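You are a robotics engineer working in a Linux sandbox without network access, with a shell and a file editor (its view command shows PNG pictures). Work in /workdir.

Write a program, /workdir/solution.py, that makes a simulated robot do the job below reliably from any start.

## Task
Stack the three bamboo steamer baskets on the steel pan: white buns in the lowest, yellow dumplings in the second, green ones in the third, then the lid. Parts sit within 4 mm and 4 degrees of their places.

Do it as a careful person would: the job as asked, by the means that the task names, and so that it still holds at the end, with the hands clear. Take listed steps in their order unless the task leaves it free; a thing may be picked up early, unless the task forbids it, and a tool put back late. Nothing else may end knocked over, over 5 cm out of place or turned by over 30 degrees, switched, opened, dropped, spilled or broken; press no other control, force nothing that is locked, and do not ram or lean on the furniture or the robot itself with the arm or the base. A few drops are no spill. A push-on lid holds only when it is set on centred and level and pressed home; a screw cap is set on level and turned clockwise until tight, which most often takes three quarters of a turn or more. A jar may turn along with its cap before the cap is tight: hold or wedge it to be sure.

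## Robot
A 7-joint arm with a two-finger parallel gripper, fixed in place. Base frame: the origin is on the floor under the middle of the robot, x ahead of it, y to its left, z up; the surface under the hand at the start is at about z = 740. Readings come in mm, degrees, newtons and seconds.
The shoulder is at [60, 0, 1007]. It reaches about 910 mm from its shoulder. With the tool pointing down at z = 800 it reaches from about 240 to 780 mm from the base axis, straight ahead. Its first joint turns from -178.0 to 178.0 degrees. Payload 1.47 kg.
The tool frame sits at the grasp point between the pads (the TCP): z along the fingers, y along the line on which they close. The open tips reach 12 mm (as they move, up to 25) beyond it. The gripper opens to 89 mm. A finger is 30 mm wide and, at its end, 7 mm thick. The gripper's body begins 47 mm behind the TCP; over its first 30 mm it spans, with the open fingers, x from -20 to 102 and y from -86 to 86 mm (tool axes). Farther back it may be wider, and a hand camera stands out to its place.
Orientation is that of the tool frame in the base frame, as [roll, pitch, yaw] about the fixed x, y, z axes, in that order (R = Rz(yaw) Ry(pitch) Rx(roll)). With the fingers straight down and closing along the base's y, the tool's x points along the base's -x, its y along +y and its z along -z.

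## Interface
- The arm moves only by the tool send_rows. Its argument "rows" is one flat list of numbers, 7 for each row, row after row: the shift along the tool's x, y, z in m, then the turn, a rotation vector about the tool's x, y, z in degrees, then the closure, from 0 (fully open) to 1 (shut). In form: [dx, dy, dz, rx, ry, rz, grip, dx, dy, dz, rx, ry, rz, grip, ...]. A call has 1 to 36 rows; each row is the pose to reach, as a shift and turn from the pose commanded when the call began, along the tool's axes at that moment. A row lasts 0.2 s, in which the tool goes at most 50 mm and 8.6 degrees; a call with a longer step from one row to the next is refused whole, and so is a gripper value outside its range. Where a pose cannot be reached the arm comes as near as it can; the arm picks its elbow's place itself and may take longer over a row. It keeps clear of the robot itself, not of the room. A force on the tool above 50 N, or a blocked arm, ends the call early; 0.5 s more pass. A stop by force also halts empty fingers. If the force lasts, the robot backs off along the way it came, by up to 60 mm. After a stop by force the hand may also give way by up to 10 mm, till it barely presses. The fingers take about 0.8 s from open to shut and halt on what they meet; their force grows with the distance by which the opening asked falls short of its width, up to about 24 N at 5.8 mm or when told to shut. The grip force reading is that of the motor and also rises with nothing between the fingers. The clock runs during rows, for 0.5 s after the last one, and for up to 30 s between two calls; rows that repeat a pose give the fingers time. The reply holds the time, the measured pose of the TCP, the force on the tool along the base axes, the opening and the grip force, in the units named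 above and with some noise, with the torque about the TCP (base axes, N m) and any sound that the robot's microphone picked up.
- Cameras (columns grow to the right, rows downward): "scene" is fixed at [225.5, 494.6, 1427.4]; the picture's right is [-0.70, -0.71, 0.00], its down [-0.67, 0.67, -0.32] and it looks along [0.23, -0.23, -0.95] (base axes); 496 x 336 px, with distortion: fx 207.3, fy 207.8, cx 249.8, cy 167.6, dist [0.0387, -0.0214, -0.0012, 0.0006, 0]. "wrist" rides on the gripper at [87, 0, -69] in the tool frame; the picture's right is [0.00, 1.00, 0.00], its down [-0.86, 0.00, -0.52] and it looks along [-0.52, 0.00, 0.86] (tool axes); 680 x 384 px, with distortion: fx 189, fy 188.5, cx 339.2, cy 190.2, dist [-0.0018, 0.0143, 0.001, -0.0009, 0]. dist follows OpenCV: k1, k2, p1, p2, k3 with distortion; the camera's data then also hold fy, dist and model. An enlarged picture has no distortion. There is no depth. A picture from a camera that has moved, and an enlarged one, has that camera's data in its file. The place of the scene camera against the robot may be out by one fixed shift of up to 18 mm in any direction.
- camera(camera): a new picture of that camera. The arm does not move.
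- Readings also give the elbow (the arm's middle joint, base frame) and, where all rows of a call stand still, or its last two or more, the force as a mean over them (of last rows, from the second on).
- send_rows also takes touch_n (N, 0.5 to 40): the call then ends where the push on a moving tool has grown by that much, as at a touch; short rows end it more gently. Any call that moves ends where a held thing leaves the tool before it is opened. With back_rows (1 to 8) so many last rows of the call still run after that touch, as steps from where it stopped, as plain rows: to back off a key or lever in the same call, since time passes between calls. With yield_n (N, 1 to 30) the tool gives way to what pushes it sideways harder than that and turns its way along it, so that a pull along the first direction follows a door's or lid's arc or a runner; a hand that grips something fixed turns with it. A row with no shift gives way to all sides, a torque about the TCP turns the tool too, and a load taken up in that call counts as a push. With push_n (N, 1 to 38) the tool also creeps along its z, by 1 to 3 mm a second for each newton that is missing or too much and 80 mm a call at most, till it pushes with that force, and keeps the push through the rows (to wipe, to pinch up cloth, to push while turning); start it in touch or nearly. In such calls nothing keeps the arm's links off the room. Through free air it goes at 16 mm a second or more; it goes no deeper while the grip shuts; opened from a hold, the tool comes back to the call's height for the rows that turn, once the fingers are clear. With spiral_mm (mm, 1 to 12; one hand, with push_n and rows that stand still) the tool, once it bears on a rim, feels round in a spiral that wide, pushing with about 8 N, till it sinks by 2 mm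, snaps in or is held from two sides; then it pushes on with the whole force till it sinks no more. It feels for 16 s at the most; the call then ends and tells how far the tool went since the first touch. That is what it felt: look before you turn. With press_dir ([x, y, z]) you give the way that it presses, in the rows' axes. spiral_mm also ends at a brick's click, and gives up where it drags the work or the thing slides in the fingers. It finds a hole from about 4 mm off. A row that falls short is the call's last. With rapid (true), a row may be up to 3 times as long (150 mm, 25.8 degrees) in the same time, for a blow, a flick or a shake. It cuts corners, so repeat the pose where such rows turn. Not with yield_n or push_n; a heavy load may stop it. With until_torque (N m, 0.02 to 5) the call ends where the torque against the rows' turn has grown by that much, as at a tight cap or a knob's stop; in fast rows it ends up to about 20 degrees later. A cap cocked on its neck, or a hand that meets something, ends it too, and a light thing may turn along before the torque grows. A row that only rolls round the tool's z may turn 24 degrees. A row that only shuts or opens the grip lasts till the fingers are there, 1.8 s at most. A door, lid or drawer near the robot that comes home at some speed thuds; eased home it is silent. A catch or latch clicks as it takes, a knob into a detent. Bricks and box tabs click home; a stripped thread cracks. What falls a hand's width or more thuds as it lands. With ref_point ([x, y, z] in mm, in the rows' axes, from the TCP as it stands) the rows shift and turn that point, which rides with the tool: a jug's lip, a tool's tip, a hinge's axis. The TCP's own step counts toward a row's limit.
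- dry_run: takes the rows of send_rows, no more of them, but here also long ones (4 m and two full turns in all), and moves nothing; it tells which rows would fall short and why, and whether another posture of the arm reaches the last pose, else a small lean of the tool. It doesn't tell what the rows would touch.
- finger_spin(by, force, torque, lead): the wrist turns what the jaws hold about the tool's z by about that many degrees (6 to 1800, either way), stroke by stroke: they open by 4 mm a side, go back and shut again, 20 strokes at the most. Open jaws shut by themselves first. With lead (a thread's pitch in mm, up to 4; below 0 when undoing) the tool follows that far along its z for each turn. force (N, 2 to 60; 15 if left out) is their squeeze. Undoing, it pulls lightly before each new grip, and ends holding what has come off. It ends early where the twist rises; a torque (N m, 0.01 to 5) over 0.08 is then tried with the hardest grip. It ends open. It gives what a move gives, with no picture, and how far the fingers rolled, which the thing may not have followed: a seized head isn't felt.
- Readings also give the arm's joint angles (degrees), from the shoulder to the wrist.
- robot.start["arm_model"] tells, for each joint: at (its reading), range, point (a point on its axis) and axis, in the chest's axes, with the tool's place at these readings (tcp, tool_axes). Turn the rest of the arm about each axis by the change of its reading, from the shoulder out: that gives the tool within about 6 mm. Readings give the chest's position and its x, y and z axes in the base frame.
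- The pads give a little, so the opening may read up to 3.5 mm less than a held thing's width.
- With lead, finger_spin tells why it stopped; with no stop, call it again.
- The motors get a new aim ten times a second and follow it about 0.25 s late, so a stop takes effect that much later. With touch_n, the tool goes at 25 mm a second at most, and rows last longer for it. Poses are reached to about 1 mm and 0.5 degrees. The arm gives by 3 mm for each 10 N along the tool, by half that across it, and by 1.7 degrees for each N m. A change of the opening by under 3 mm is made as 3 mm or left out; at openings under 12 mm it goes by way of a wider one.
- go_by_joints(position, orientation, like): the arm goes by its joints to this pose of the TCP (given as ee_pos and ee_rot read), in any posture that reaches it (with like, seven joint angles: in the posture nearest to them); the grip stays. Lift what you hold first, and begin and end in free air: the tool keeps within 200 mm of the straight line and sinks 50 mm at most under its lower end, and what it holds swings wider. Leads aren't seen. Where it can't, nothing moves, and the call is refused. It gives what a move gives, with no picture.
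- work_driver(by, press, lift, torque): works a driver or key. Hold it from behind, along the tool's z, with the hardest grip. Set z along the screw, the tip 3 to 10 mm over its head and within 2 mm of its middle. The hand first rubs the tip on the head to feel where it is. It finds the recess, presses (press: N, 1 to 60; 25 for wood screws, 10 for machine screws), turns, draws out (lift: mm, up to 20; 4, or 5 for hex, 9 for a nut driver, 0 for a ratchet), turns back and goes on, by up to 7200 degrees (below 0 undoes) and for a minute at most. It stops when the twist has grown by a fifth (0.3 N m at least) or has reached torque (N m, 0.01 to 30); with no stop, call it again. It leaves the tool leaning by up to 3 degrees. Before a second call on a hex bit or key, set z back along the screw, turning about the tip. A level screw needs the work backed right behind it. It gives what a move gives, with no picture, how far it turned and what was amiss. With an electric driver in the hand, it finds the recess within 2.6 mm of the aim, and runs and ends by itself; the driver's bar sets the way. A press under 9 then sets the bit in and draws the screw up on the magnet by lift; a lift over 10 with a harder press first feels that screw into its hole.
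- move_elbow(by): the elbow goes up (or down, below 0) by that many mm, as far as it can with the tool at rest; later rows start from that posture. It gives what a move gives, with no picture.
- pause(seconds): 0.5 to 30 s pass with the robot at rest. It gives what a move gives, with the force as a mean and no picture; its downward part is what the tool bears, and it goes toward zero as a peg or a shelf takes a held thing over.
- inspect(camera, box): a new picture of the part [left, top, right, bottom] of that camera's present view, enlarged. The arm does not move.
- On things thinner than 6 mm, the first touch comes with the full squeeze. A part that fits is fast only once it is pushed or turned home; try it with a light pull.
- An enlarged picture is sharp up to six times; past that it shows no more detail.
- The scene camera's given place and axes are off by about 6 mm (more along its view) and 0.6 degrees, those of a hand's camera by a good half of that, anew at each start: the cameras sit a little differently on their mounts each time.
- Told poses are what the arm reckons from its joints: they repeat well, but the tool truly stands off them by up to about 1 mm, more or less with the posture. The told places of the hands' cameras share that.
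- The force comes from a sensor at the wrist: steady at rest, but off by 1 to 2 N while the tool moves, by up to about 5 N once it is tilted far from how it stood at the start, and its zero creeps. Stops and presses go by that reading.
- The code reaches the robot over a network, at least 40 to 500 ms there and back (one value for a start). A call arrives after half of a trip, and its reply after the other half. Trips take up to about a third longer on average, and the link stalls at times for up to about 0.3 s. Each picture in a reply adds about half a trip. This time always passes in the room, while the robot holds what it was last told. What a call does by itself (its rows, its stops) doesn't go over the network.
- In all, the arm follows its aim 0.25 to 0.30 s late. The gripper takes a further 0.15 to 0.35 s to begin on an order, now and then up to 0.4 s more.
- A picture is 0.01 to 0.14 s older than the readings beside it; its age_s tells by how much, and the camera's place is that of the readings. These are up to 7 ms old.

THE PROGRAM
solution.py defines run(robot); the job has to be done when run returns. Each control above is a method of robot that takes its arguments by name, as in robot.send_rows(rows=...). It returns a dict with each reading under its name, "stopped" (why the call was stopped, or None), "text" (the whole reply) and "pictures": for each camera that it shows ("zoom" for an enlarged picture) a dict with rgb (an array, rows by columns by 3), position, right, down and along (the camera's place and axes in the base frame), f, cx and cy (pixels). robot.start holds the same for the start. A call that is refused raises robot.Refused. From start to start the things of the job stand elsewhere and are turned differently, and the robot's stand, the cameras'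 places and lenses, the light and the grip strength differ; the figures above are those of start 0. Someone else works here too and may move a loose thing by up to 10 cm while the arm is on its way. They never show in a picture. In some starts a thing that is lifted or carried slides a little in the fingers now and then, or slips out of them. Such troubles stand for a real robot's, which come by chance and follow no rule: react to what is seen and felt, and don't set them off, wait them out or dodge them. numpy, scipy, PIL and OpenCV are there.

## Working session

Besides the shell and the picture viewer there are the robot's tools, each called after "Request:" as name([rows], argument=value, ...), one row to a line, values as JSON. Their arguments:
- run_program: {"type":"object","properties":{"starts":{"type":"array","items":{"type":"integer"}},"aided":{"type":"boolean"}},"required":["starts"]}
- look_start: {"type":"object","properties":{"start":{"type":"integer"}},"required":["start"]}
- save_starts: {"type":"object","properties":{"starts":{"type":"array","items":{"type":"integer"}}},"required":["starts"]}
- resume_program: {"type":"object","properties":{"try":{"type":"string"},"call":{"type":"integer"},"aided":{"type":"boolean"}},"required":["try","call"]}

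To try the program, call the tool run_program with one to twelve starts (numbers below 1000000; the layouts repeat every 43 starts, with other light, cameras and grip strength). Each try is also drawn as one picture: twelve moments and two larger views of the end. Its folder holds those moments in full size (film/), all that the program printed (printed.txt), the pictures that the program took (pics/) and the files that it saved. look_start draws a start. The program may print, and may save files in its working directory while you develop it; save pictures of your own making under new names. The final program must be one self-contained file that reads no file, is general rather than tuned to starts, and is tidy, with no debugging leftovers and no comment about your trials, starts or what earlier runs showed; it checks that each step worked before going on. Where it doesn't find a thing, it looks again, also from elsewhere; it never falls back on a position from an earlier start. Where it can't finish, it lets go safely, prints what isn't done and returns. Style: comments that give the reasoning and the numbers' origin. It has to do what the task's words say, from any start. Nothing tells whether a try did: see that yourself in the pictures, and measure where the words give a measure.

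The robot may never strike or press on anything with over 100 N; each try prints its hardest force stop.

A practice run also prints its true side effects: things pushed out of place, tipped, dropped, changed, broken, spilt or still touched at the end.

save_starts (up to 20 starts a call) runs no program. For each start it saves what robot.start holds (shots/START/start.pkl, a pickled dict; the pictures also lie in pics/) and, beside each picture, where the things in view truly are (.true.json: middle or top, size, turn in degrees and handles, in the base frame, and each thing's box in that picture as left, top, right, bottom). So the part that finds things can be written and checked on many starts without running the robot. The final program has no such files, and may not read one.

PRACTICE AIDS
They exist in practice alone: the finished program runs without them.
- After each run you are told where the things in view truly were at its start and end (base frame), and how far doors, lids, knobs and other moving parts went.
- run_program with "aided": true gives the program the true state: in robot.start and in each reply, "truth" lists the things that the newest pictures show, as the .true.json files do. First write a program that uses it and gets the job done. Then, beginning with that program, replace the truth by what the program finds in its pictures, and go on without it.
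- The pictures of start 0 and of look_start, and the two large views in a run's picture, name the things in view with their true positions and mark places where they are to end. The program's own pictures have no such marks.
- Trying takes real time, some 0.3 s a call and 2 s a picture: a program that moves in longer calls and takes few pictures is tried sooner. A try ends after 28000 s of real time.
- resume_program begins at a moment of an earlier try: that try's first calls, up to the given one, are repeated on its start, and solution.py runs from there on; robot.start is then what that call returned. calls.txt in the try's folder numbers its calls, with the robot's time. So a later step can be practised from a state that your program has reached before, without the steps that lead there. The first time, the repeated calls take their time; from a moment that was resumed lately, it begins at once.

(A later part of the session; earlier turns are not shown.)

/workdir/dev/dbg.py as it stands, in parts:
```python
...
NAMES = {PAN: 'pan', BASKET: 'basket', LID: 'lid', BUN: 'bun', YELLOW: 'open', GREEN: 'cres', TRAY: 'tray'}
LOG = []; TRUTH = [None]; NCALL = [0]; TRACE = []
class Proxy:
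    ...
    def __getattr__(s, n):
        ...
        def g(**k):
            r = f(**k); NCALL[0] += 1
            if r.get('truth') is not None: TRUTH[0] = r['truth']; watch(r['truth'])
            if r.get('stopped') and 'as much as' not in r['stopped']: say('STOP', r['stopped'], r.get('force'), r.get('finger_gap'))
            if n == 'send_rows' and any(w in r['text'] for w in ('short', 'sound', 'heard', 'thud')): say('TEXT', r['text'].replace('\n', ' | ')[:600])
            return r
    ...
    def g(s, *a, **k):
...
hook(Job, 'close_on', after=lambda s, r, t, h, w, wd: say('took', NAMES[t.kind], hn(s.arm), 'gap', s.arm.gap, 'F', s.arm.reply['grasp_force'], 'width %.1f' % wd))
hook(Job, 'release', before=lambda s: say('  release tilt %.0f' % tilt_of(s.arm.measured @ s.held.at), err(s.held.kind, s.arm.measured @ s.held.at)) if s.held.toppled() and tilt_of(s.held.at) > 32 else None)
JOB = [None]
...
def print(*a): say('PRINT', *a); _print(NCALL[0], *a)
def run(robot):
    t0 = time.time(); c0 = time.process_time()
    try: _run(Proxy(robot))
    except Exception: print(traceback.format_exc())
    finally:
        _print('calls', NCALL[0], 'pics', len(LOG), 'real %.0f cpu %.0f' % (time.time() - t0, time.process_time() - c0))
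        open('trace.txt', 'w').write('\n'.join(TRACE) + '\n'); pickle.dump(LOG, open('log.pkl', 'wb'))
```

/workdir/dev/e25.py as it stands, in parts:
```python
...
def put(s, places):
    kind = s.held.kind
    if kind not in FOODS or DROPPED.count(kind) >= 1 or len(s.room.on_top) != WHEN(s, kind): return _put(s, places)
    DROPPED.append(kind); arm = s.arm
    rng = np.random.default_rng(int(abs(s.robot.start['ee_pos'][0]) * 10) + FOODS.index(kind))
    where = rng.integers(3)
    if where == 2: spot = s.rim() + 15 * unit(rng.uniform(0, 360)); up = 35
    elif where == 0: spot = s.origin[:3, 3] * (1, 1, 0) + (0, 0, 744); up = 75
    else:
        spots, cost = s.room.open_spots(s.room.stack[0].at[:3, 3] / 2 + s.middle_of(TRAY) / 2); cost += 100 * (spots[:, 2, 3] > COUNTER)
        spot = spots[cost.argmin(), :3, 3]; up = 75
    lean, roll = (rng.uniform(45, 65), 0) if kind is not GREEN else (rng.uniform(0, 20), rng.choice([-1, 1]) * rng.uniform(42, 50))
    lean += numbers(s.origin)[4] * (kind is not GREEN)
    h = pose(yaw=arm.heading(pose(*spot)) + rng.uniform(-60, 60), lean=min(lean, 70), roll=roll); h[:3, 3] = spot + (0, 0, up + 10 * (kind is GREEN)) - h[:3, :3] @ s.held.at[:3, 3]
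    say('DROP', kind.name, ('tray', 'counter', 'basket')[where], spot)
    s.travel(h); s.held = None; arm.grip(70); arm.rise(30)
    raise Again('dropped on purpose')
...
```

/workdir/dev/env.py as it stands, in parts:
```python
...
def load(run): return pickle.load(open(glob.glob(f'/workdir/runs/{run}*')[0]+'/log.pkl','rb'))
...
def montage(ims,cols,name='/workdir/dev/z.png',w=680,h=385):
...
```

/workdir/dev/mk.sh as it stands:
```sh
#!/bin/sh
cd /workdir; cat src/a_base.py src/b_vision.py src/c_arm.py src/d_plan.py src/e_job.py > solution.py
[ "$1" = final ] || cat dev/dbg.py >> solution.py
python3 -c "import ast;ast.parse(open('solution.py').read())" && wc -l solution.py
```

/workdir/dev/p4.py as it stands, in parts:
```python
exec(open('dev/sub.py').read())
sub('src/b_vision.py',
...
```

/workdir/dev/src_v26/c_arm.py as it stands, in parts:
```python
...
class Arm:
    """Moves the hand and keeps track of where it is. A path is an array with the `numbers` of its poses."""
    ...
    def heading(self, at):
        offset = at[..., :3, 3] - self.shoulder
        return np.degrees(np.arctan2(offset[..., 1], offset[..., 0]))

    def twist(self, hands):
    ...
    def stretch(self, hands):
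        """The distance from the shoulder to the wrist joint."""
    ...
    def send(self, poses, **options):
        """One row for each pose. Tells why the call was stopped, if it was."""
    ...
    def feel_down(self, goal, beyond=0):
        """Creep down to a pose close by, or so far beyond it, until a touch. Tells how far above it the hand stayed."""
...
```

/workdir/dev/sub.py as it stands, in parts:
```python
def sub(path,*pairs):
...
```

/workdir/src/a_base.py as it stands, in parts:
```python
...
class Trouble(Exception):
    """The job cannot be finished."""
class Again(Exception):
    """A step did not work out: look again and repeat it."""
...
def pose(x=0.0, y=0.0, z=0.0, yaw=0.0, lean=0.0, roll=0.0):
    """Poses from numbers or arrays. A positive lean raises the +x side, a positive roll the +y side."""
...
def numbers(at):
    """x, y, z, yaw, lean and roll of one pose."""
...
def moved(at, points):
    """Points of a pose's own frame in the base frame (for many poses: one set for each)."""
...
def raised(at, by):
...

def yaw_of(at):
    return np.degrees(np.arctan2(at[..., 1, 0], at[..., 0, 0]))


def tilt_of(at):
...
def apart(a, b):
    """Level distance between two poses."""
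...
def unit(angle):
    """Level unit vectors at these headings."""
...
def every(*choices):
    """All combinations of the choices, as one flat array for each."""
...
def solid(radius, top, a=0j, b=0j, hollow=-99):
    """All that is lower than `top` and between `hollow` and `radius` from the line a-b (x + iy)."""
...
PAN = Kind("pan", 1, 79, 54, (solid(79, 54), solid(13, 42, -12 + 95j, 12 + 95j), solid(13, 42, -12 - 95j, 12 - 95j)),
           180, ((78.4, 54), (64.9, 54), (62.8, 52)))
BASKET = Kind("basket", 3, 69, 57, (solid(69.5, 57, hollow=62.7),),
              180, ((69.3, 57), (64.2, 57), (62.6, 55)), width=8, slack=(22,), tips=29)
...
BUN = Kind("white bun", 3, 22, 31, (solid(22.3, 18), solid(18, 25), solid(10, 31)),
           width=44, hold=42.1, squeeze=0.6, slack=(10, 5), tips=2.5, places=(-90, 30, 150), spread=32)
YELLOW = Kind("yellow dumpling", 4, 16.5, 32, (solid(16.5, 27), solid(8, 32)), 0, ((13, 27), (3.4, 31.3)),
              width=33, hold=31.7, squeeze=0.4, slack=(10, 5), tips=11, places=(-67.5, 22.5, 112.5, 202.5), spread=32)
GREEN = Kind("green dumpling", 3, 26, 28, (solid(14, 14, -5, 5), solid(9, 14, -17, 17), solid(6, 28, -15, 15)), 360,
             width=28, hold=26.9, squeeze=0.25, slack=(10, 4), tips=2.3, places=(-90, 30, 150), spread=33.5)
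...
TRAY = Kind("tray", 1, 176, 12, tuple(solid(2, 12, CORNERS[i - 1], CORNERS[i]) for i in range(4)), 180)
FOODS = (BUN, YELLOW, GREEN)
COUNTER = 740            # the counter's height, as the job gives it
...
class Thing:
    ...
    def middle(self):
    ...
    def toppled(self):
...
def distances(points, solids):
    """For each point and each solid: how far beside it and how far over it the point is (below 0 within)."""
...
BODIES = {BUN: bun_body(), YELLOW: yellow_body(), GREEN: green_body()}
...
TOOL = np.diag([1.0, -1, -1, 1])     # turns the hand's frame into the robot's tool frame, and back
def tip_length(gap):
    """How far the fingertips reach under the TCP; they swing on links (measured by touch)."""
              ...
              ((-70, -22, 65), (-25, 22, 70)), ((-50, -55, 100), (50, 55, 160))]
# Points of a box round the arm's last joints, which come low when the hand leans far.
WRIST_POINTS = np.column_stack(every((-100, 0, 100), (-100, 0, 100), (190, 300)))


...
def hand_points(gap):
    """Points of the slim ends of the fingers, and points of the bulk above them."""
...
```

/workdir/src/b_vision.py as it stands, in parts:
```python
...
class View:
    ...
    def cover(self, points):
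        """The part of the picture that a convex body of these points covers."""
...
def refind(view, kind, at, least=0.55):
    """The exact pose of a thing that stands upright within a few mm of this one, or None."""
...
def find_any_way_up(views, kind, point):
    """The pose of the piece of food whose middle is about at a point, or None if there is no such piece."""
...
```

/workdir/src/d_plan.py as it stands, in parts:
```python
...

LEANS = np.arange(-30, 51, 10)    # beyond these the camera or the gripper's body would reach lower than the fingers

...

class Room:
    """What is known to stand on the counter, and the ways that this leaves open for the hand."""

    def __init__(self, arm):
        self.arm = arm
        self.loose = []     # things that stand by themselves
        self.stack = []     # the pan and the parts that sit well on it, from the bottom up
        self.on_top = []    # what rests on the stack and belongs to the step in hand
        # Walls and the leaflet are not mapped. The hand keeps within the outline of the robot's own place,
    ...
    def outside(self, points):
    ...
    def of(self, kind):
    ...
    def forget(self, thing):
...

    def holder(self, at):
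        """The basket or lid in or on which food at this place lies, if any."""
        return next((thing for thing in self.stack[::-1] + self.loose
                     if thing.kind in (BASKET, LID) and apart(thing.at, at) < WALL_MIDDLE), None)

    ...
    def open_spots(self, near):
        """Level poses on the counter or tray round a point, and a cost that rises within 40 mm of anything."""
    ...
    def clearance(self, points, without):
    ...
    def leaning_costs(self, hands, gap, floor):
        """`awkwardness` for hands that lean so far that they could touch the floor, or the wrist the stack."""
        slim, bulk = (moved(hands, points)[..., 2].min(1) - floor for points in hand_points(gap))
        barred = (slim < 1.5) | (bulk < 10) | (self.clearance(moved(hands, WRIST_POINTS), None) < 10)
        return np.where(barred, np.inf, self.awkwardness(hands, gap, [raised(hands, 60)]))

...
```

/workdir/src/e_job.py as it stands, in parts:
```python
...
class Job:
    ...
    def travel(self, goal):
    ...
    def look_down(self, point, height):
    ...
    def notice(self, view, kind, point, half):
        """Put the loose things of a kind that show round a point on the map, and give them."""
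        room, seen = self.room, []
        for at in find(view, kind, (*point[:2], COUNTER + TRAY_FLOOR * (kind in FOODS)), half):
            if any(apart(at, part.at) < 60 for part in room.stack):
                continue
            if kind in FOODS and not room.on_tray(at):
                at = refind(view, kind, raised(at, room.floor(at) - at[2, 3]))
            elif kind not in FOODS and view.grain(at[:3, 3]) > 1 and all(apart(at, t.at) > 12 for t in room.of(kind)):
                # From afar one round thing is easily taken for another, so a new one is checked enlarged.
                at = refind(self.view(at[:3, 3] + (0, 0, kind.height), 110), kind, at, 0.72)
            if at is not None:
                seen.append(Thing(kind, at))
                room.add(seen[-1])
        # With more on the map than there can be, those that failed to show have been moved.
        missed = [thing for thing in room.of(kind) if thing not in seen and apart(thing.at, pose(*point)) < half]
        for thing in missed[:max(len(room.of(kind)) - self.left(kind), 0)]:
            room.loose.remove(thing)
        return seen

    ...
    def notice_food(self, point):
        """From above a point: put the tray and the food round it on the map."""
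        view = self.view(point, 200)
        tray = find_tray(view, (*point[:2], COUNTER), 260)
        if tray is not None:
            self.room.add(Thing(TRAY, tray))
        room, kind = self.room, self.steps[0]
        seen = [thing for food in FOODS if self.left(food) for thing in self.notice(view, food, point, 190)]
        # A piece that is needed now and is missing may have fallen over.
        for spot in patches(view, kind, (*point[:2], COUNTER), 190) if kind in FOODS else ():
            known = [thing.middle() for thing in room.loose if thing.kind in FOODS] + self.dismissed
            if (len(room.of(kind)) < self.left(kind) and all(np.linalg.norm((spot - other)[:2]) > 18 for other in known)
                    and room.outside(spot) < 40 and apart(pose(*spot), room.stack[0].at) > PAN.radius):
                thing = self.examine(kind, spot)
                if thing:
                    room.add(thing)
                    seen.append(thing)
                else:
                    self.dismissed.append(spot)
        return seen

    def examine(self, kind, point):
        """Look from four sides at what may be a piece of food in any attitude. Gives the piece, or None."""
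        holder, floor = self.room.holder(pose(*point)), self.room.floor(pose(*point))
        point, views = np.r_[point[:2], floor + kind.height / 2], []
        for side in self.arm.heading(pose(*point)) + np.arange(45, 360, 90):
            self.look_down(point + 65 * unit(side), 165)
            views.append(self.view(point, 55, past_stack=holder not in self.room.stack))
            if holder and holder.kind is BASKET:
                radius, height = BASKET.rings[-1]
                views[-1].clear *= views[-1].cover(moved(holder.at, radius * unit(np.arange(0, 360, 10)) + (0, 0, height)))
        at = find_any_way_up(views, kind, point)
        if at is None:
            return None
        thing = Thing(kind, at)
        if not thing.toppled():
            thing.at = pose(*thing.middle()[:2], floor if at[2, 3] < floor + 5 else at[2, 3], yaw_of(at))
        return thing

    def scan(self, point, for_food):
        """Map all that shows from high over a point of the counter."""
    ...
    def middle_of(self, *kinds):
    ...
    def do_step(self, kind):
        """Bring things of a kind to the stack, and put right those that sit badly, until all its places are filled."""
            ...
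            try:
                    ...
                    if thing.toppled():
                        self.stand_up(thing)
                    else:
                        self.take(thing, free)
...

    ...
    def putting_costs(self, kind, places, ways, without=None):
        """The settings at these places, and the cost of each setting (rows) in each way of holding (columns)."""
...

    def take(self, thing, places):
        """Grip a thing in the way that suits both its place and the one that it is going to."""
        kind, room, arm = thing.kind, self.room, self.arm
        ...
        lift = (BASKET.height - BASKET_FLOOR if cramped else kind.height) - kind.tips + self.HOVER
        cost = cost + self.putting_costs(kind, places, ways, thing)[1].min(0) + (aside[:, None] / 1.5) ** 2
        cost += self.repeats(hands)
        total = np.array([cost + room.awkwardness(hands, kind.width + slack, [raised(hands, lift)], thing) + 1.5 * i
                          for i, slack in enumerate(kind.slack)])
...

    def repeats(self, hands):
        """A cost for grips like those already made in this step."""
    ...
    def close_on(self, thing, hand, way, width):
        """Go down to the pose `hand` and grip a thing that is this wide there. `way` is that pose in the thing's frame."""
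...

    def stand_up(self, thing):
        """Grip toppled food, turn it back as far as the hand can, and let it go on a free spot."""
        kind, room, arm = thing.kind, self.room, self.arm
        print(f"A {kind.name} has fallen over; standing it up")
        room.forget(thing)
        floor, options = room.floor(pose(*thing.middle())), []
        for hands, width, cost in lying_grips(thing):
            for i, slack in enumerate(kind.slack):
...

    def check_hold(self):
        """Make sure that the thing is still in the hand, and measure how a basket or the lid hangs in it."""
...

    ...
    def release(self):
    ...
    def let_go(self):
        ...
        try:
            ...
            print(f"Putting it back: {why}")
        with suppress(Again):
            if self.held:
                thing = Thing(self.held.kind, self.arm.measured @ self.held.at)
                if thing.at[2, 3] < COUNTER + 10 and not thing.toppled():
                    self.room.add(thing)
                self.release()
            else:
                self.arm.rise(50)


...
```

```bash
cd /workdir; awk '$1>=165 && $1<=290' runs/053_start31/trace.txt | grep -v '^ *miss' | cut -c1-260 | grep -v 'scan\|review'; echo; awk '($1>=220 && $1<=325) || ($1>=485 && $1<=550)' runs/053_start32/trace.txt | grep -v '^ *miss' | cut -c1-260 | grep -v 'scan\|review'
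```

```text
172 examine [-119.3  496.   755.5] None
173 TEXT time_s: 329.3 | ee_pos: [-108.1, 288.4, 828.2] | ee_rot: [179.8, -14.3, -175.5] | force: [-0.1, -0.2, 0.0] | wrist_torque: [0.04, 0.0, -0.03] | finger_gap: 88.8 | grasp_force: 0.0 | joint angles: [141.6, -16.0, -28.4, 159.9, 11.9, 29.9, -80.7] | elbow
173 PRINT white bun: the hand did not get there; trying again
188 examine [338.2 444.  755.5] (array([336.2, 444. , 755.8]), 'err [-0.8  0.  -0.2] yaw 0.0 tilt 139.6/148')
188 fetch bun [346.2 445.2 767.6 -79.7] err [-0.8  0.  -0.2] yaw 0.0 tilt 139.6/148
188 PRINT A white bun has fallen over; standing it up
190   down short -0.2  [0.1, 0.2, 0.2] [333.6 449.5 768.5 -38.2  40.1   0. ] tw -97 st 495 xy 0.4
196   pinch True asked 41.2 41.4 0.8
196 took bun [333.5 449.5 768.7 -38.2  40.1   0.1] tw -97 st 495 gap 41.4 F 0.8 width 43.1
198   down short -0.4  [0.1, 0.1, 0.1] [196.6 584.1 780.4  17.4 -10.   -0. ] tw -59 st 548 xy 0.5
198   release tilt 98 err [ 0.2 -0.  -0.1] yaw 0.0 tilt 98.0/96
199 NEW pork bun [176.0, 573.0, 760.0] yaw -117.0 tilt 148
211 examine [173.7 575.9 755.5] (array([176. , 572.8, 760.2]), 'err [-0.  -0.2  0.2] yaw 0.0 tilt 139.9/148')
213 fetch bun [177.6 582.6 772.1 -17.2] err [-0.  -0.2  0.2] yaw 0.0 tilt 139.9/148
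213 PRINT A white bun has fallen over; standing it up
215   down short 0.2  [0.2, 0.1, 0.4] [177.8 577.2 777.1  36.1  19.8  -0.1] tw -42 st 457 xy 0.7
221   pinch True asked 41.1 41.1 1.4
221 took bun [177.8 577.  776.8  35.8  20.   -0.1] tw -43 st 456 gap 41.1 F 1.4 width 43.0
223   down short 0.1  [0.2, 0.2, 0.2] [198.1 588.2 777.7 135.8 -19.9  -0.2] tw 59 st 577 xy 0.7
223   release tilt 107 err [0.5 0.3 0.5] yaw 0.0 tilt 107.1/114
224 NEW pork bun [226.0, 568.0, 760.0] yaw -16.0 tilt 148
236 examine [225.1 564.5 755.5] (array([226.8, 568.2, 759.8]), 'err [-0.2  0.2 -0.2] yaw 0.0 tilt 140.0/148')
238 fetch bun [226.3 558.3 771.7 125.5] err [-0.2  0.2 -0.2] yaw 0.0 tilt 140.0/148
238 PRINT A white bun has fallen over; standing it up
240   down short 0.1  [-0.2, 0.2, 0.6] [227.4 563.4 775.2 102.4   9.9   0. ] tw 29 st 476 xy 0.4
246   pinch True asked 42.0 42.5 0.5
246 took bun [227.3 563.4 775.4 102.4   9.9   0. ] tw 29 st 476 gap 42.5 F 0.5 width 43.9
248   down short 0.2  [-0.2, 0.1, 0.2] [218.7 571.7 778.3 135.4  40.   -0.3] tw 61 st 461 xy 0.4
248   release tilt 111 err [ 0.8 -0.3  0.2] yaw 0.0 tilt 110.6/119
249 NEW pork bun [191.0, 592.0, 760.0] yaw 36.0 tilt 148
261 examine [187.1 591.7 755.5] (array([191.8, 591.7, 759.8]), 'err [ 0.8 -0.3 -0.2] yaw 0.0 tilt 140.9/148')
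263 fetch bun [ 182.6  588.5  771.8 -125.5] err [ 0.8 -0.3 -0.2] yaw 0.0 tilt 140.9/148
263 PRINT A white bun has fallen over; standing it up
265   down short 0.0  [0.0, -0.1, 0.4] [187.3 590.2 775.1  18.5   9.9   0.1] tw -59 st 507 xy 0.3
287 STOP stopped in row 2: the held thing left the tool; the commanded pose is now the measured one [0.2, -0.2, 0.6] 43.7

223   pinch True asked 31.7 32.3 1.0
223 took open [ 84.  617.1 779.6  44.7  -0.1   0.1] tw -43 st 542 gap 32.3 F 1.0 width 33.0
223 DROP yellow dumpling counter [219.1 454.3 740. ]
224 STOP stopped in row 30: the force on the tool passed its limit at 70 N (the readings are from after the stop); the commanded pose is now the measured one [-2.7, -2.2, 3.4] 31.7
224 PRINT yellow dumpling: stopped in row 30: the force on the tool passed its limit at 70 N (the readings are from after the stop); the commanded pose is now the measured one; trying again
225 PRINT Putting it back: it is not in the fingers
238 examine [234.2 466.9 756. ] (array([235.3, 467.5, 756.3]), 'err [-0.7 -0.5  0.3] yaw 0.0 tilt 89.8/90')
238 fetch open [227.  453.8 756.3 149. ] err [-0.7 -0.5  0.3] yaw 0.0 tilt 89.8/90
238 PRINT A yellow dumpling has fallen over; standing it up
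241   down short 0.2  [0.0, -0.4, -0.1] [225.6 473.3 770.2 149.2 -20.   -0.2] tw 78 st 449 xy 0.1
247   pinch True asked 30.3 29.1 1.7
247 took open [225.6 473.4 770.3 149.2 -20.   -0.2] tw 78 st 449 gap 29.1 F 1.7 width 31.6
249   down short -0.9  [-0.4, -0.9, -0.5] [160.1 581.7 779.4  80.   29.9   0. ] tw -0 st 404 xy 0.3
249   release tilt 90 err [-1.3 -1.  -0.2] yaw 0.0 tilt 89.9/90
262 examine [159.4 584.8 756. ] (array([160.5, 585.5, 760.7]), 'err [-0.5 -0.5  0.7] yaw 0.0 tilt 91.1/90')
264 fetch open [144.8 588.4 761.   79.2] err [-0.5 -0.5  0.7] yaw 0.0 tilt 91.1/90
264 PRINT A yellow dumpling has fallen over; standing it up
266   down short 0.4  [-0.3, -0.9, 0.2] [161.1 585.4 775.1 -10.6 -29.9   0.1] tw -91 st 529 xy 0.4
279   pinch True asked 31.4 31.7 0.8
279 took open [161.1 585.4 775.2 -10.6 -30.    0.1] tw -91 st 529 gap 31.7 F 0.8 width 33.0
281 PRINT yellow dumpling: the hand did not get there; trying again
282 hold 31.7 0.3 err [ 4.8 -4.2  2.8] yaw 0.0 tilt 10.9/32
285   down short 0.0  [0.0, -0.5, 0.8] [160.9 586.  775.2 -10.5 -30.    0.2] tw -91 st 529 xy 0.6
285   release tilt 91 err [-0.7  0.2  0.7] yaw 0.0 tilt 91.1/90
299 examine [161.6 585.7 756. ] (array([160.2, 585.4, 760.6]), 'err [-0.8 -0.6  0.6] yaw 0.0 tilt 90.9/90')
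299 fetch open [144.5 588.5 760.8  78.8] err [-0.8 -0.6  0.6] yaw 0.0 tilt 90.9/90
299 PRINT A yellow dumpling has fallen over; standing it up
301   down short -0.0  [-0.1, -0.7, -0.1] [165.6 584.1 776.2 -11.1 -20.1   0. ] tw -91 st 522 xy 0.3
314   pinch True asked 31.4 31.7 0.7
314 took open [165.6 584.1 776.3 -11.1 -20.1   0. ] tw -91 st 522 gap 31.7 F 0.7 width 33.0
317 STOP stopped in row 11: the arm was blocked (forearm on something outside); the commanded pose is now the measured one [-0.5, -0.9, -0.4] 31.7
318 STOP stopped in row 11: the arm was blocked (forearm on something outside); the commanded pose is now the measured one [-0.8, -1.1, -0.4] 31.7
319 STOP stopped in row 11: the arm was blocked (forearm on something outside); the commanded pose is now the measured one [-0.7, -1.0, -0.3] 31.7
319   down short 63.9 touch [-0.7, -1.0, -0.3] [157.2 610.6 839.7 148.7  50.4  -7.8] tw 68 st 467 xy 15.3
319   release tilt 21 err [0.4 0.2 1.3] yaw 0.0 tilt 20.8/20
320 NEW open dumpling [161.0, 611.0, 760.0] yaw 122.0 tilt 0
485 PRINT green dumpling: dropped on purpose; trying again
498 examine [118.6 457.2 754. ] (array([117.5, 452.6, 752.6]), 'err [ 0.5 -1.4 -0.4] yaw -0.4 tilt 119.0/119')
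498 fetch cres [118.5 464.9 759.4 173.6] err [ 0.5 -1.4 -0.4] yaw -0.4 tilt 119.0/119
498 PRINT A green dumpling has fallen over; standing it up
500   down short 1.0  [0.1, -0.1, 1.5] [119.  469.2 772.1  83.6 -19.9  -0.3] tw 1 st 486 xy 0.5
506   pinch True asked 49.4 48.8 1.1
506 took cres [118.8 469.2 771.4  83.2 -20.3  -0.1] tw 0 st 488 gap 48.8 F 1.1 width 50.5
508   down short -0.4  [0.3, -0.3, 0.0] [112.  540.7 772.8  55.9 -30.    0.2] tw -29 st 586 xy 0.6
508   release tilt 109 err [0.  0.5 0.2] yaw 0.3 tilt 109.0/109
509 NEW crescent dumpling [101.0, 525.0, 753.0] yaw 145.0 tilt 119
521 examine [102.7 525.  754. ] (array([101. , 523.6, 752.5]), 'err [-0.  -1.4 -0.5] yaw 0.3 tilt 119.2/119')
523 fetch cres [107.7 533.8 759.3 145.3] err [-0.  -1.4 -0.5] yaw 0.3 tilt 119.2/119
523 PRINT A green dumpling has fallen over; standing it up
525   down short -0.0  [0.4, -0.4, 0.0] [108.2 533.8 768.8  55.3 -10.2  -0.1] tw -30 st 500 xy 0.3
531   pinch True asked 49.4 49.9 0.6
531 took cres [108.2 533.7 769.1  55.3  -9.8  -0.2] tw -30 st 498 gap 49.9 F 0.6 width 50.5
533   down short -0.0  [0.2, -0.3, 0.1] [111.3 539.  773.2  55.5 -30.2   0.4] tw -29 st 585 xy 0.7
533   release tilt 99 err [ 0.4 -0.3 -0.1] yaw 1.2 tilt 99.0/98
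534 NEW crescent dumpling [98.0, 521.0, 753.0] yaw 147.0 tilt 119
546 examine [100.  522.3 754. ] (array([ 98.6, 520.1, 752.4]), 'err [ 0.6 -0.9 -0.6] yaw -0.7 tilt 118.8/119')
548 fetch cres [105.1 530.5 759.2 146.3] err [ 0.6 -0.9 -0.6] yaw -0.7 tilt 118.8/119
548 PRINT A green dumpling has fallen over; standing it up
550   down short -0.1  [0.0, -0.5, -0.1] [104.3 528.2 768.8  56.3   0.1  -0.3] tw -29 st 454 xy 0.4
```

```bash
cd /workdir; grep -n 'scan\|fetch\|exam' runs/053_start23/trace.txt | cut -c1-420 | tail -5; sed -n '160,182p' runs/053_start23/calls.txt | cut -c1-200; python3 - <<'E'
exec(open('dev/env.py').read())
L=load('053_start23'); ims=[]
for e in L:
    if e['call'] in range(170,180): print(e['call'],e['who'],e['args'],numbers(e['hand'])); ims.append(e['pic']['rgb'])
L=load('053_start19')
for e in L:
    if e['call'] in (137,196,198,385): ims.append(e['pic']['rgb'])
montage(ims,3,w=450,h=330)
E
```

```text
28:78 fetch bun [332.9 474.  744.    0. ] err [-1.1 -0.   0.5] yaw 0.0 tilt 0.0/0
38:99 fetch bun [257.5 476.4 744.    0. ] err [-0.5  0.4  0.5] yaw 0.0 tilt 0.0/0
44:106 fetch bun [236.4 534.4 744.    0. ] err [-0.6 -0.6  0.5] yaw 0.0 tilt 0.0/0
52:160 examine [490.3 361.8 812.5] (array([493. , 358.4, 813.1]), 'err [ 0.  -0.6  0.1] yaw 0.0 tilt 140.5/149')
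64:176 scan [271.1 476.9 740. ] [('lid', 340, 205), ('basket', 457, 84), ('basket', 632, -27), ('bun', 86, 288), ('tray', 222, 426), ('open', 286, 410), ('open', 214, 417), ('open', 146, 432), ('open', 186, 483), ('cres', 186, 311), ('cres', 235, 353), ('cres', 119, 366)]
160 293.9 s inspect
161 297.7 s send_rows
162 304.1 s send_rows
163 305.6 s send_rows
164 306.6 s send_rows
165 307.6 s send_rows
166 308.7 s send_rows
167 309.7 s send_rows
168 310.8 s send_rows
169 317.5 s send_rows
170 323.9 s send_rows
171 325.4 s send_rows
172 327.4 s send_rows
173 330.1 s send_rows
174 330.1 s camera
175 330.6 s inspect
176 331.1 s inspect
177 334.5 s send_rows
178 334.6 s inspect
179 337.5 s send_rows
180 339.5 s send_rows
181 342.5 s send_rows
182 342.6 s inspect
174 ['stand_up', 'g', 'scan', 'view'] (None, 0) [278.3 406.7 966.   96.2  13.8   0.1]
175 ['g', 'scan', 'notice', 'view'] (array([447.7, 106. , 793. ]), 110) [278.3 406.7 966.   96.2  13.8   0.1]
176 ['g', 'scan', 'notice_food', 'view'] (array([271.1, 476.9, 740. ]), 200) [278.3 406.7 966.   96.2  13.8   0.1]
178 ['do_step', 'g', 'review', 'view'] (array([453.8, 346.9, 843. ]), 125) [ 401.   300.9 1032.3   41.3   14.     0.1]
```

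View /workdir/dev/z.png

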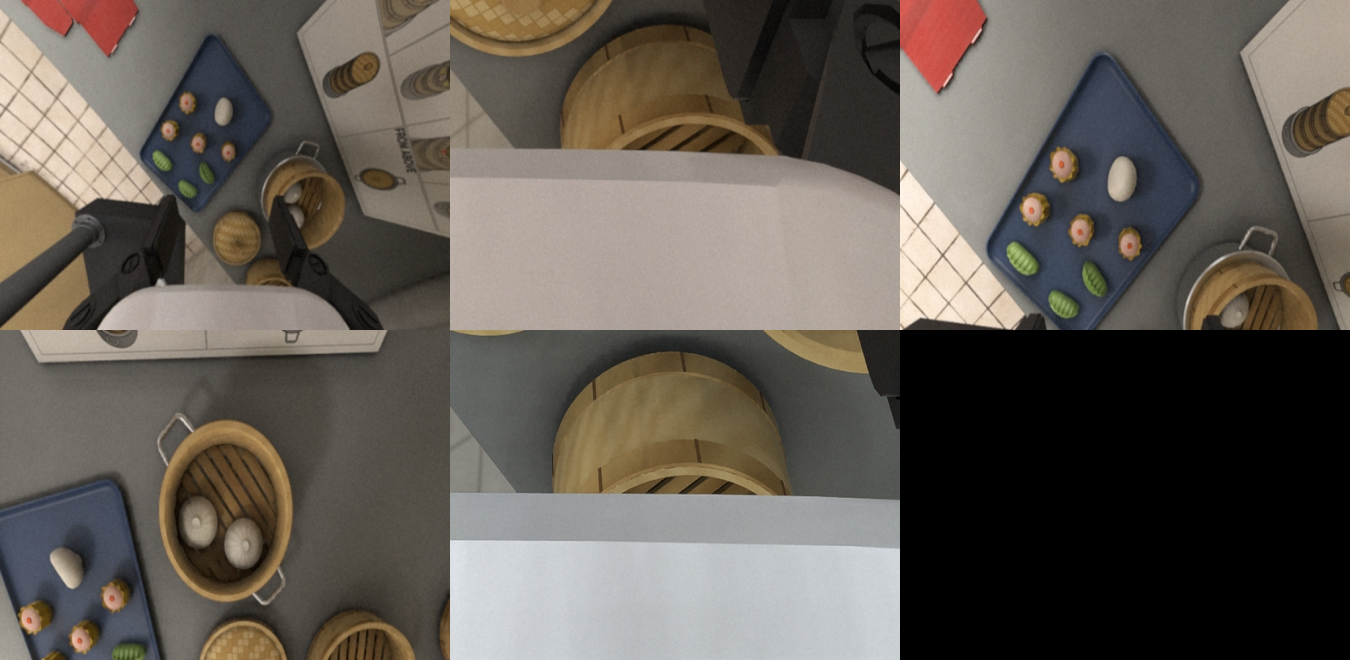

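```bash
cd /workdir; cat > /tmp/ed.py <<'E'
exec(open('dev/sub.py').read())
sub('src/a_base.py',
('''# Points of a box round the arm's last joints, which come low when the hand leans far.
WRIST_POINTS = np.column_stack(every((-100, 0, 100), (-100, 0, 100), (190, 300)))
''','''# The underside of the disc that the arm's last joints sweep round the hand; it comes low when the hand leans.
WRIST_POINTS = np.vstack([unit(np.arange(0, 360, 30)) * r + (0, 0, 195) for r in (60, 125)])
'''))
s=open('src/d_plan.py').read()
a=s.index('LEANS = np'); b=s.index('class Room:')
s=s[:a]+'''LEANS = np.arange(-30, 31, 10)    # beyond these the camera would come too near the floor, or the forearm the stack


def contacts(thing, direction):
    """The two points at which pads that close along a direction meet a piece of food."""
    body = moved(thing.at, np.vstack([BODIES[thing.kind], (0, 0, thing.kind.height)]))
    across = body @ direction
    ends = [(end, body[np.abs(across - end) < 1].mean(0)) for end in (across.min(), across.max())]
    return np.array([point + direction * (end - point @ direction) for end, point in ends])


def lying_grips(thing):
    """Ways to hold toppled food. For each direction of closing: the hand's poses, the food's width and the costs."""
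    kind, at = thing.kind, thing.at
    oversize = np.ptp(BODIES[kind][:, 1]) - kind.width    # the outline in pictures is larger than what the pads feel
    heading = yaw_of(at) + 90 if kind is GREEN else heading_of(at[:3, 2])
    lean, shift, depth = every(LEANS, (-6, 0, 6), (5, 8, 12))
    for turn in np.arange(0, 360, 15 if kind is BUN else 90):
        direction = unit(heading + turn + 90)
        one, other = contacts(thing, direction)
        span = (other - one) @ direction
        hands = pose(*(one + other) / 2, heading + turn, lean) @ pose(shift, 0, tip_length(span - oversize) - depth)
        # Where the pads do not meet it opposite each other, it twists out of them.
        skew = np.degrees(np.arccos(min(span / np.linalg.norm(other - one), 1)))
        # It can be turned upright only about the line between the pads, and best by leaning the hand.
        left = tilt_of(pose(lean=LEANS)[:, None] @ np.linalg.inv(hands) @ at).min(0)
        yield hands, span - oversize, (left / 10 + 12 * (turn % 180 > 0) + (skew / 8) ** 2
                                       + (shift / 5) ** 2 + ((12 - depth) / 4) ** 2)


def roll_upright(held, lean):
    """The hand's poses that set held food down at the origin and roll it like a wheel until it falls onto its foot.

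    The light pinch is the axle. Gives the tilt that is left, too.
    """
    axle = contacts(held, np.array([0.0, 1, 0])).mean(0)
    hand = pose(lean=lean) @ pose(*-axle)
    at, hands = hand @ held.at, []
    axle = moved(np.linalg.inv(held.at), axle[None])
    while True:
        body = moved(at, BODIES[held.kind])
        foot = body[body[:, 2].argmin()]
        hands.append(pose(*moved(at, axle)[0] - (0, 0, foot[2])) @ hand)
        # It falls onto its foot from 40 degrees; the rest is a margin for slip.
        if tilt_of(at) < 25 or abs(at[1, 2]) > 0.4:
            return np.array(hands), tilt_of(at)
        at = pose(*foot * (1, 1, 0), 0, 5 * np.sign(at[0, 2])) @ pose(*-foot) @ at


'''+s[b:]
open('src/d_plan.py','w').write(s)
sub('src/a_base.py',
('''def yaw_of(at):
    return np.degrees(np.arctan2(at[..., 1, 0], at[..., 0, 0]))
''','''def heading_of(vector):
    return np.degrees(np.arctan2(vector[..., 1], vector[..., 0]))


def yaw_of(at):
    return heading_of(at[..., :3, 0])
'''))
sub('src/c_arm.py',
('''        offset = at[..., :3, 3] - self.shoulder
        return np.degrees(np.arctan2(offset[..., 1], offset[..., 0]))
''','''        return heading_of(at[..., :3, 3] - self.shoulder)
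'''))
sub('src/d_plan.py',
('''        barred = (slim < 1.5) | (bulk < 10) | (self.clearance(moved(hands, WRIST_POINTS), None) < 10)
''','''        top, axis = self.stack[-1], complex(*self.stack[-1].at[:2, 3])
        tower = np.array([solid(top.kind.radius, top.at[2, 3] + top.kind.height, axis, axis)], complex)
        wrist = np.maximum(*distances(moved(hands, WRIST_POINTS), tower)).min((1, 2))
        barred = (slim < 1.5) | (bulk < 10) | (wrist < 15)
'''))
s=open('src/e_job.py').read()
a=s.index('    def stand_up('); b=s.index('    def check_hold(')
s=s[:a]+'''    def take_toppled(self, thing):
        """Grip food that has fallen over. If it is wedged in, grip the neighbour that has to make room instead."""
        kind, room, arm = thing.kind, self.room, self.arm
        floor, options = room.floor(pose(*thing.middle())), []
        room.forget(thing)
        for hands, width, cost in lying_grips(thing):
            for i, slack in enumerate(kind.slack):
                total = cost + room.leaning_costs(hands, width + slack, floor) + self.repeats(hands) + 1.5 * i
                options.append((total.min(), hands[total.argmin()], width, slack))
        total, hand, width, slack = min(options, key=lambda option: option[0])
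        neighbours = [other for other in room.loose + room.on_top if other.kind in FOODS and not other.toppled()
                      and np.linalg.norm(other.middle() - thing.middle()) < 65]
        if total > 50 and neighbours:
            (room.on_top if room.holder(thing.at) in room.stack else room.loose).append(thing)
            return self.take(min(neighbours, key=lambda other: np.linalg.norm(other.middle() - thing.middle())))
        if not total < 150:
            raise Trouble(f"there is no way to grip the fallen {kind.name}")
        arm.asked_gap = width + slack
        self.travel(raised(hand, 60))
        self.close_on(thing, hand, np.linalg.inv(thing.at) @ hand, width)

    def set_aside(self):
        """Put the held food on a free spot, on the tray if there is room, and as nearly upright as the grip allows."""
        kind, room, arm = self.held.kind, self.room, self.arm
        spots, cost = room.open_spots(self.middle_of(TRAY))
        cost += 5 * (spots[:, 2, 3] == COUNTER) + np.abs(apart(spots, pose(*arm.shoulder)) - 520) / 60
        which, twist = every(np.argsort(cost)[:10], np.arange(-120, 121, 30))
        frames, options = spots[which] @ pose(yaw=twist), []
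        for lean in LEANS:
            hands, tilt = roll_upright(self.held, lean)
            # To roll, it is pressed down so far that it slides in the pads; else it is let go just over the floor.
            hands = pose(*-hands[:, :2, 3].mean(0) * (len(hands) > 1), -2 if len(hands) > 1 else 1) @ hands
            total = cost[which] + len(hands) / 2 + tilt / 10
            for hand in hands[[0, -1]]:
                total += room.leaning_costs(frames @ hand, self.width + kind.slack[-1], frames[:, 2, 3])
                total += np.maximum(kind.radius + 8 - room.clearance(moved(frames @ hand, self.held.middle()[None]), None), 0)
            options.append((total.min(), frames[total.argmin()] @ hands))
        total, hands = min(options, key=lambda option: option[0])
        if not total < 150:
            raise Again("there is no free spot for it")
        self.travel(raised(hands[0], 45))
        arm.feel_down(hands[0])
        arm.send(np.concatenate([hands, hands[-1:]]))
        point = np.r_[moved(arm.measured, self.held.middle()[None])[0, :2], COUNTER]
        self.release()
        self.scan(point, True)

'''+s[b:]
open('src/e_job.py','w').write(s)
sub('src/e_job.py',
('''                        self.stand_up(thing)
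''','''                        print(f"A {kind.name} has fallen over; standing it up")
                        self.take_toppled(thing)
                        self.set_aside()
'''),
('''    def take(self, thing, places):
        """Grip a thing in the way that suits both its place and the one that it is going to."""''','''    def take(self, thing, places=()):
        """Grip a thing in the way that suits both where it is and the places that it may go to."""'''),
('''        cost = cost + self.putting_costs(kind, places, ways, thing)[1].min(0) + (aside[:, None] / 1.5) ** 2
        cost += self.repeats(hands)
''','''        cost = cost + (aside[:, None] / 1.5) ** 2 + self.repeats(hands)
        if places:
            cost += self.putting_costs(kind, places, ways, thing)[1].min(0)
'''),
('''                at = refind(view, kind, raised(at, room.floor(at) - at[2, 3]))
''','''                # Off the tray the test is stricter: a floor tile beyond the counter's edge can pass for a bun.
                at = refind(view, kind, raised(at, room.floor(at) - at[2, 3]), 0.92)
'''),
('''            if (len(room.of(kind)) < self.left(kind) and all(np.linalg.norm((spot - other)[:2]) > 18 for other in known)
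                    and room.outside(spot) < 40 and apart(pose(*spot), room.stack[0].at) > PAN.radius):
''','''            if (len(room.of(kind)) < self.left(kind) and room.may_hold_food(spot)
                    and all(np.linalg.norm((spot - other)[:2]) > 18 for other in known)):
'''),
('''            self.look_down(point + 65 * unit(side), 165)
            views.append(self.view(point, 55, past_stack=holder not in self.room.stack))
            if holder and holder.kind is BASKET:
                radius, height = BASKET.rings[-1]
                views[-1].clear *= views[-1].cover(moved(holder.at, radius * unit(np.arange(0, 360, 10)) + (0, 0, height)))
        at = find_any_way_up(views, kind, point)
''','''            with suppress(Again):
                self.look_down(point + 65 * unit(side), 165)
                views.append(self.view(point, 55, past_stack=holder not in self.room.stack))
        if holder and holder.kind is BASKET:
            radius, height = BASKET.rings[-1]
            for view in views:
                view.clear *= view.cover(moved(holder.at, radius * unit(np.arange(0, 360, 10)) + (0, 0, height)))
        at = find_any_way_up(views, kind, point) if len(views) > 1 else None
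'''),
)
sub('src/d_plan.py',
('''    def holder(self, at):''','''    def may_hold_food(self, point):
        """Whether a piece that fell between the tray and the stack could lie here; it rolls by less than 100 mm."""
        pan, here = self.stack[0].at, pose(*point)
        ends = [complex(*thing.at[:2, 3]) for thing in self.stack[:1] + self.of(TRAY)]
        beside, _ = distances(point, np.array([solid(TRAY.radius + 60, 0, ends[0], ends[-1])], complex))
        return (beside[0] < 0 and self.outside(point) < 100 and apart(here, pan) > PAN.radius
                and apart(here, pose(*self.arm.shoulder)) > 330)

    def holder(self, at):'''))
sub('dev/dbg.py',
("            if r.get('stopped') and 'as much","            if 'joint angles' in r: JOINTS.append((NCALL[0], *r['joint angles'], *r['ee_pos']))\n            if r.get('stopped') and 'as much"),
("LOG = []; ","LOG = []; JOINTS = []; "),
("pickle.dump(LOG, open('log.pkl', 'wb'))","pickle.dump(LOG, open('log.pkl', 'wb')); np.save('joints.npy', np.array(JOINTS))"),
("if s.held.toppled() and tilt_of(s.held.at) > 32 else None","if traceback.extract_stack()[-3].name == 'set_aside' else None"))
sub('dev/e25.py',("min(lean, 70)","min(lean, 58)"),("rng.uniform(-60, 60), lean=","rng.uniform(-20, 20), lean="))
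E
python3 /tmp/ed.py; sh dev/mk.sh; python3 - <<'E'
exec(open('/workdir/dev/env.py').read())
for kind,tilt in ((BUN,150),(YELLOW,90),(GREEN,119),(BUN,0)):
    at=pose(0,0,0,30,0,tilt); at=raised(at,-moved(at,BODIES[kind])[:,2].min()); t=Thing(kind,at)
    G=[(c.min(),h[c.argmin()],w) for h,w,c in lying_grips(t)]; c,h,w=min(G,key=lambda g:g[0])
    print(kind.name,c,numbers(h),w)
    for lean in (-30,0,30):
        hs,tl=roll_upright(Thing(kind,np.linalg.inv(h)@at),lean); print('  ',lean,len(hs),tl,hs[0,:3,3],hs[-1,:3,3],moved(hs,hand_points(w)[0])[...,2].min(1)[[0,-1]])
import pickle
st=pickle.load(open('/workdir/shots/31/start.pkl','rb')); print(st['arm_model']['range'], st['joint angles'],st['chest position'])
arm=Arm(type('R',(),{'start':st})); h=pose(-108.1,288.4,828.2,-175.5,14.3,179.8)@TOOL; print(arm.stretch(h),arm.twist(h),arm.shoulder)
E
```

```text
1718 solution.py
white bun 9.000000000000002 [  5.6  -9.8  30.6 -60.  -30.    0. ] 44.00000000000001
   -30 26 24.999999999999584 [ 5.9  0.  30.6] [-42.1   0.   28.4] [2.5 0.3]
   0 20 24.999999999999687 [-0.   0.  34.2] [-36.7   0.   30. ] [10.4  6.2]
   30 14 24.999999999999794 [-5.9  0.  33.2] [-30.7   0.   28.4] [5.1 0.3]
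yellow dumpling 2.999999999999998 [ 11.2 -19.5  27.6 -60.  -30.    0. ] 33.0
   -30 14 24.999999999999766 [ 6.3 -0.  27.6] [-15.5  -0.   30.7] [-1.2  1.8]
   0 8 24.99999999999987 [ 0.  -0.  32.5] [-12.3  -0.   32.4] [7.8 7.7]
   30 2 24.999999999999957 [-6.3 -0.  30.9] [-8.  -0.  30.7] [2.1 1.8]
green dumpling 5.8999999999999995 [  5.5  -9.5  27.2 -60.  -30.    0. ] 50.400000000000006
   -30 20 23.999999999999723 [ 5.4  0.  27.2] [-21.1  -0.   19.8] [-0.  -7.4]
   0 14 23.999999999999787 [ 0.   0.  28.6] [-17.1  -0.   21.3] [ 5.8 -1.5]
   30 8 23.99999999999991 [-5.4  0.  25.1] [-13.7  -0.   19.8] [-2.1 -7.4]
white bun 0.0 [  5.9   0.   21.    0.  -30.    0. ] 44.0
   -30 1 0.0 [ 5.9  0.  21. ] [ 5.9  0.  21. ] [-7.1 -7.1]
   0 2 24.999999999999975 [-0.   0.  31.1] [ 1.6  0.  30. ] [7.3 6.2]
   30 8 24.99999999999987 [-5.9  0.  32.9] [ 7.   0.  28.4] [4.8 0.3]
[[-175.0, 175.0], [-116.0, 118.0], [-175.0, 175.0], [-3.0, 181.0], [-175.0, 175.0], [-95.0, 178.0], [-175.0, 175.0]] [111.8, -16.5, 1.6, 125.9, 0.5, 70.5, -66.8] [0.2, 0.0, 1007.0]
241.94188583559864 64.23368191143334 [  60.2    0.  1007. ]
```

```bash
cd /workdir; cat > /tmp/ed.py <<'E'
exec(open('dev/sub.py').read())
sub('src/d_plan.py',
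("every(LEANS, (-6, 0, 6), (5, 8, 12))\n","every(LEANS, (-6, 0, 6), (4, 7, 10))\n    # A green dumpling is held by its ends, which come to lie close to the floor.\n    cost = (shift / 5) ** 2 + ((depth - 4) / 1.5 if kind is GREEN else (depth - 10) / 4) ** 2\n"),
('''(left / 10 + 12 * (turn % 180 > 0) + (skew / 8) ** 2
                                       + (shift / 5) ** 2 + ((12 - depth) / 4) ** 2)''','''cost + left / 10 + 12 * (turn % 180 > 0) + (skew / 8) ** 2'''),
("def roll_upright(held, lean):","def roll_upright(held, gap, lean):"),
('''    at, hands = hand @ held.at, []
''','''    at, hands, fingers = hand @ held.at, [], moved(hand, hand_points(gap)[0])[:, 2].min()
'''),
('''        if tilt_of(at) < 25 or abs(at[1, 2]) > 0.4:''','''        if tilt_of(at) < 25 or abs(at[1, 2]) > 0.4 or (hands[-1] - hand)[2, 3] + fingers < 3.3:'''))
sub('src/e_job.py',
("roll_upright(self.held, lean)","roll_upright(self.held, self.width, lean)"),
("self.width + kind.slack[-1], frames[:, 2, 3])","self.width + kind.slack[-1], frames[:, 2, 3] - 1.5)"),
("total = cost[which] + len(hands) / 2 + tilt / 10","total = cost[which] + len(hands) / 2 + (tilt / 13) ** 2"))
E
python3 /tmp/ed.py; sh dev/mk.sh; cat dev/e25.py >> solution.py; python3 - <<'E'
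exec(open('/workdir/dev/env.py').read())
for kind,tilt in ((BUN,150),(YELLOW,90),(GREEN,119),(GREEN,-119),(BUN,0)):
    at=pose(0,0,0,30,0,tilt); at=raised(at,-moved(at,BODIES[kind])[:,2].min()); t=Thing(kind,at)
    G=[((c+1e3*(moved(h,hand_points(w)[0])[...,2].min(1)<1.5)),h,w) for h,w,c in lying_grips(t)]; c,h,w=min(G,key=lambda g:g[0].min()); h=h[c.argmin()]
    print(kind.name,c.min(),numbers(h),w,[(lean,len(r[0]),round(r[1])) for lean in LEANS.tolist() for r in [roll_upright(Thing(kind,np.linalg.inv(h)@at),w,lean)]])
R=[]
for d in sorted(glob.glob('runs/044_*')+glob.glob('runs/051_*')):
    st=pickle.load(open(f'/workdir/shots/{d.split("start")[1]}/start.pkl','rb')); arm=Arm(type('R',(),{'start':st}))
    H=np.array([e['hand'] for e in pickle.load(open(d+'/log.pkl','rb'))]); R.append((arm.stretch(H).min(),apart(H,pose(*arm.shoulder)).min(),*st['joint angles']))
print(np.array(R))
E
```

```text
1719 solution.py
white bun 9.000000000000002 [  6.1 -10.7  32.4 -60.  -30.    0. ] 44.00000000000001 [(-30, 25, 30), (-20, 24, 25), (-10, 22, 25), (0, 20, 25), (10, 18, 25), (20, 16, 25), (30, 13, 30)]
yellow dumpling 3.562499999999998 [ 12.5 -21.6  32.  -60.  -30.    0. ] 33.0 [(-30, 1, 90), (-20, 12, 25), (-10, 10, 25), (0, 8, 25), (10, 6, 25), (20, 4, 25), (30, 2, 25)]
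green dumpling 5.8999999999999995 [  7.5 -13.   34.1 -60.  -30.    0. ] 50.400000000000006 [(-30, 16, 44), (-20, 17, 29), (-10, 16, 24), (0, 14, 24), (10, 12, 24), (20, 9, 29), (30, 4, 44)]
green dumpling 6.900000000000001 [ -4.4   7.6  28.9 120.  -20.    0. ] 50.400000000000006 [(-30, 1, 129), (-20, 1, 119), (-10, 8, 74), (0, 16, 24), (10, 4, 74), (20, 1, 79), (30, 1, 69)]
white bun 0.5625 [-0.   0.  27.6  0.  -0.   0. ] 44.0 [(-30, 2, 25), (-20, 1, 20), (-10, 1, 10), (0, 1, 0), (10, 1, 10), (20, 1, 20), (30, 2, 25)]
[[ 307.   424.9   72.1   -9.2    0.6  110.1    0.1   79.2 -107.3]
 [ 264.7  386.8   51.5  -12.2    0.4  125.9    0.3   66.4 -128.3]
 [ 297.8  418.9   97.   -11.7    0.3  108.9    0.    82.8  -82.7]
 [ 301.9  380.    63.   -20.6    0.9  132.3    0.2   68.3 -116.2]
 [ 211.3  313.1   89.1  -17.5    1.2  120.2    0.3   77.3  -89.9]
 [ 260.2  380.2  108.2   -9.4    1.   105.7    0.2   83.7  -70.8]
 [ 219.7  325.    84.9  -24.4    1.1  128.9    0.5   75.5  -94.2]
 [ 227.6  315.4   52.   -24.7    0.1  136.4    0.    68.4 -127.9]
 [ 264.   383.1   85.4   -1.     0.3  113.4    0.    67.5  -94.3]
 [ 269.   390.1  105.6    9.6    1.1   96.3   -0.1   74.2  -73.2]
 [ 255.7  307.9   88.2   -3.5    2.   109.6    0.2   73.8  -89.8]
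 [ 267.6  373.6  109.1   -6.7    0.6  111.4    0.1   75.3  -70.2]
 [ 255.8  367.9   59.8    4.     0.9   94.7   -0.1   81.3 -119.2]
 [ 254.7  375.    90.    -9.3    0.5  110.5    0.1   78.8  -89.5]
 [ 251.   358.4   45.9  -11.4   -0.6  107.5   -0.1   83.9 -134.7]
 [ 190.7  294.3  111.8  -16.5    1.6  125.9    0.5   70.5  -66.8]
 [ 194.4  291.4   69.6    1.9    0.7   94.4    0.    83.7 -109.8]
 [ 265.1  387.8   74.7  -14.1    1.4  110.3    0.3   83.8 -104. ]
 [ 254.1  373.6   70.7  -34.3  -40.3  124.8  -21.5   83.1 -141.6]
 [ 212.3  329.9   74.1    2.1    2.1  107.2   -0.1   70.7 -103.7]]
```

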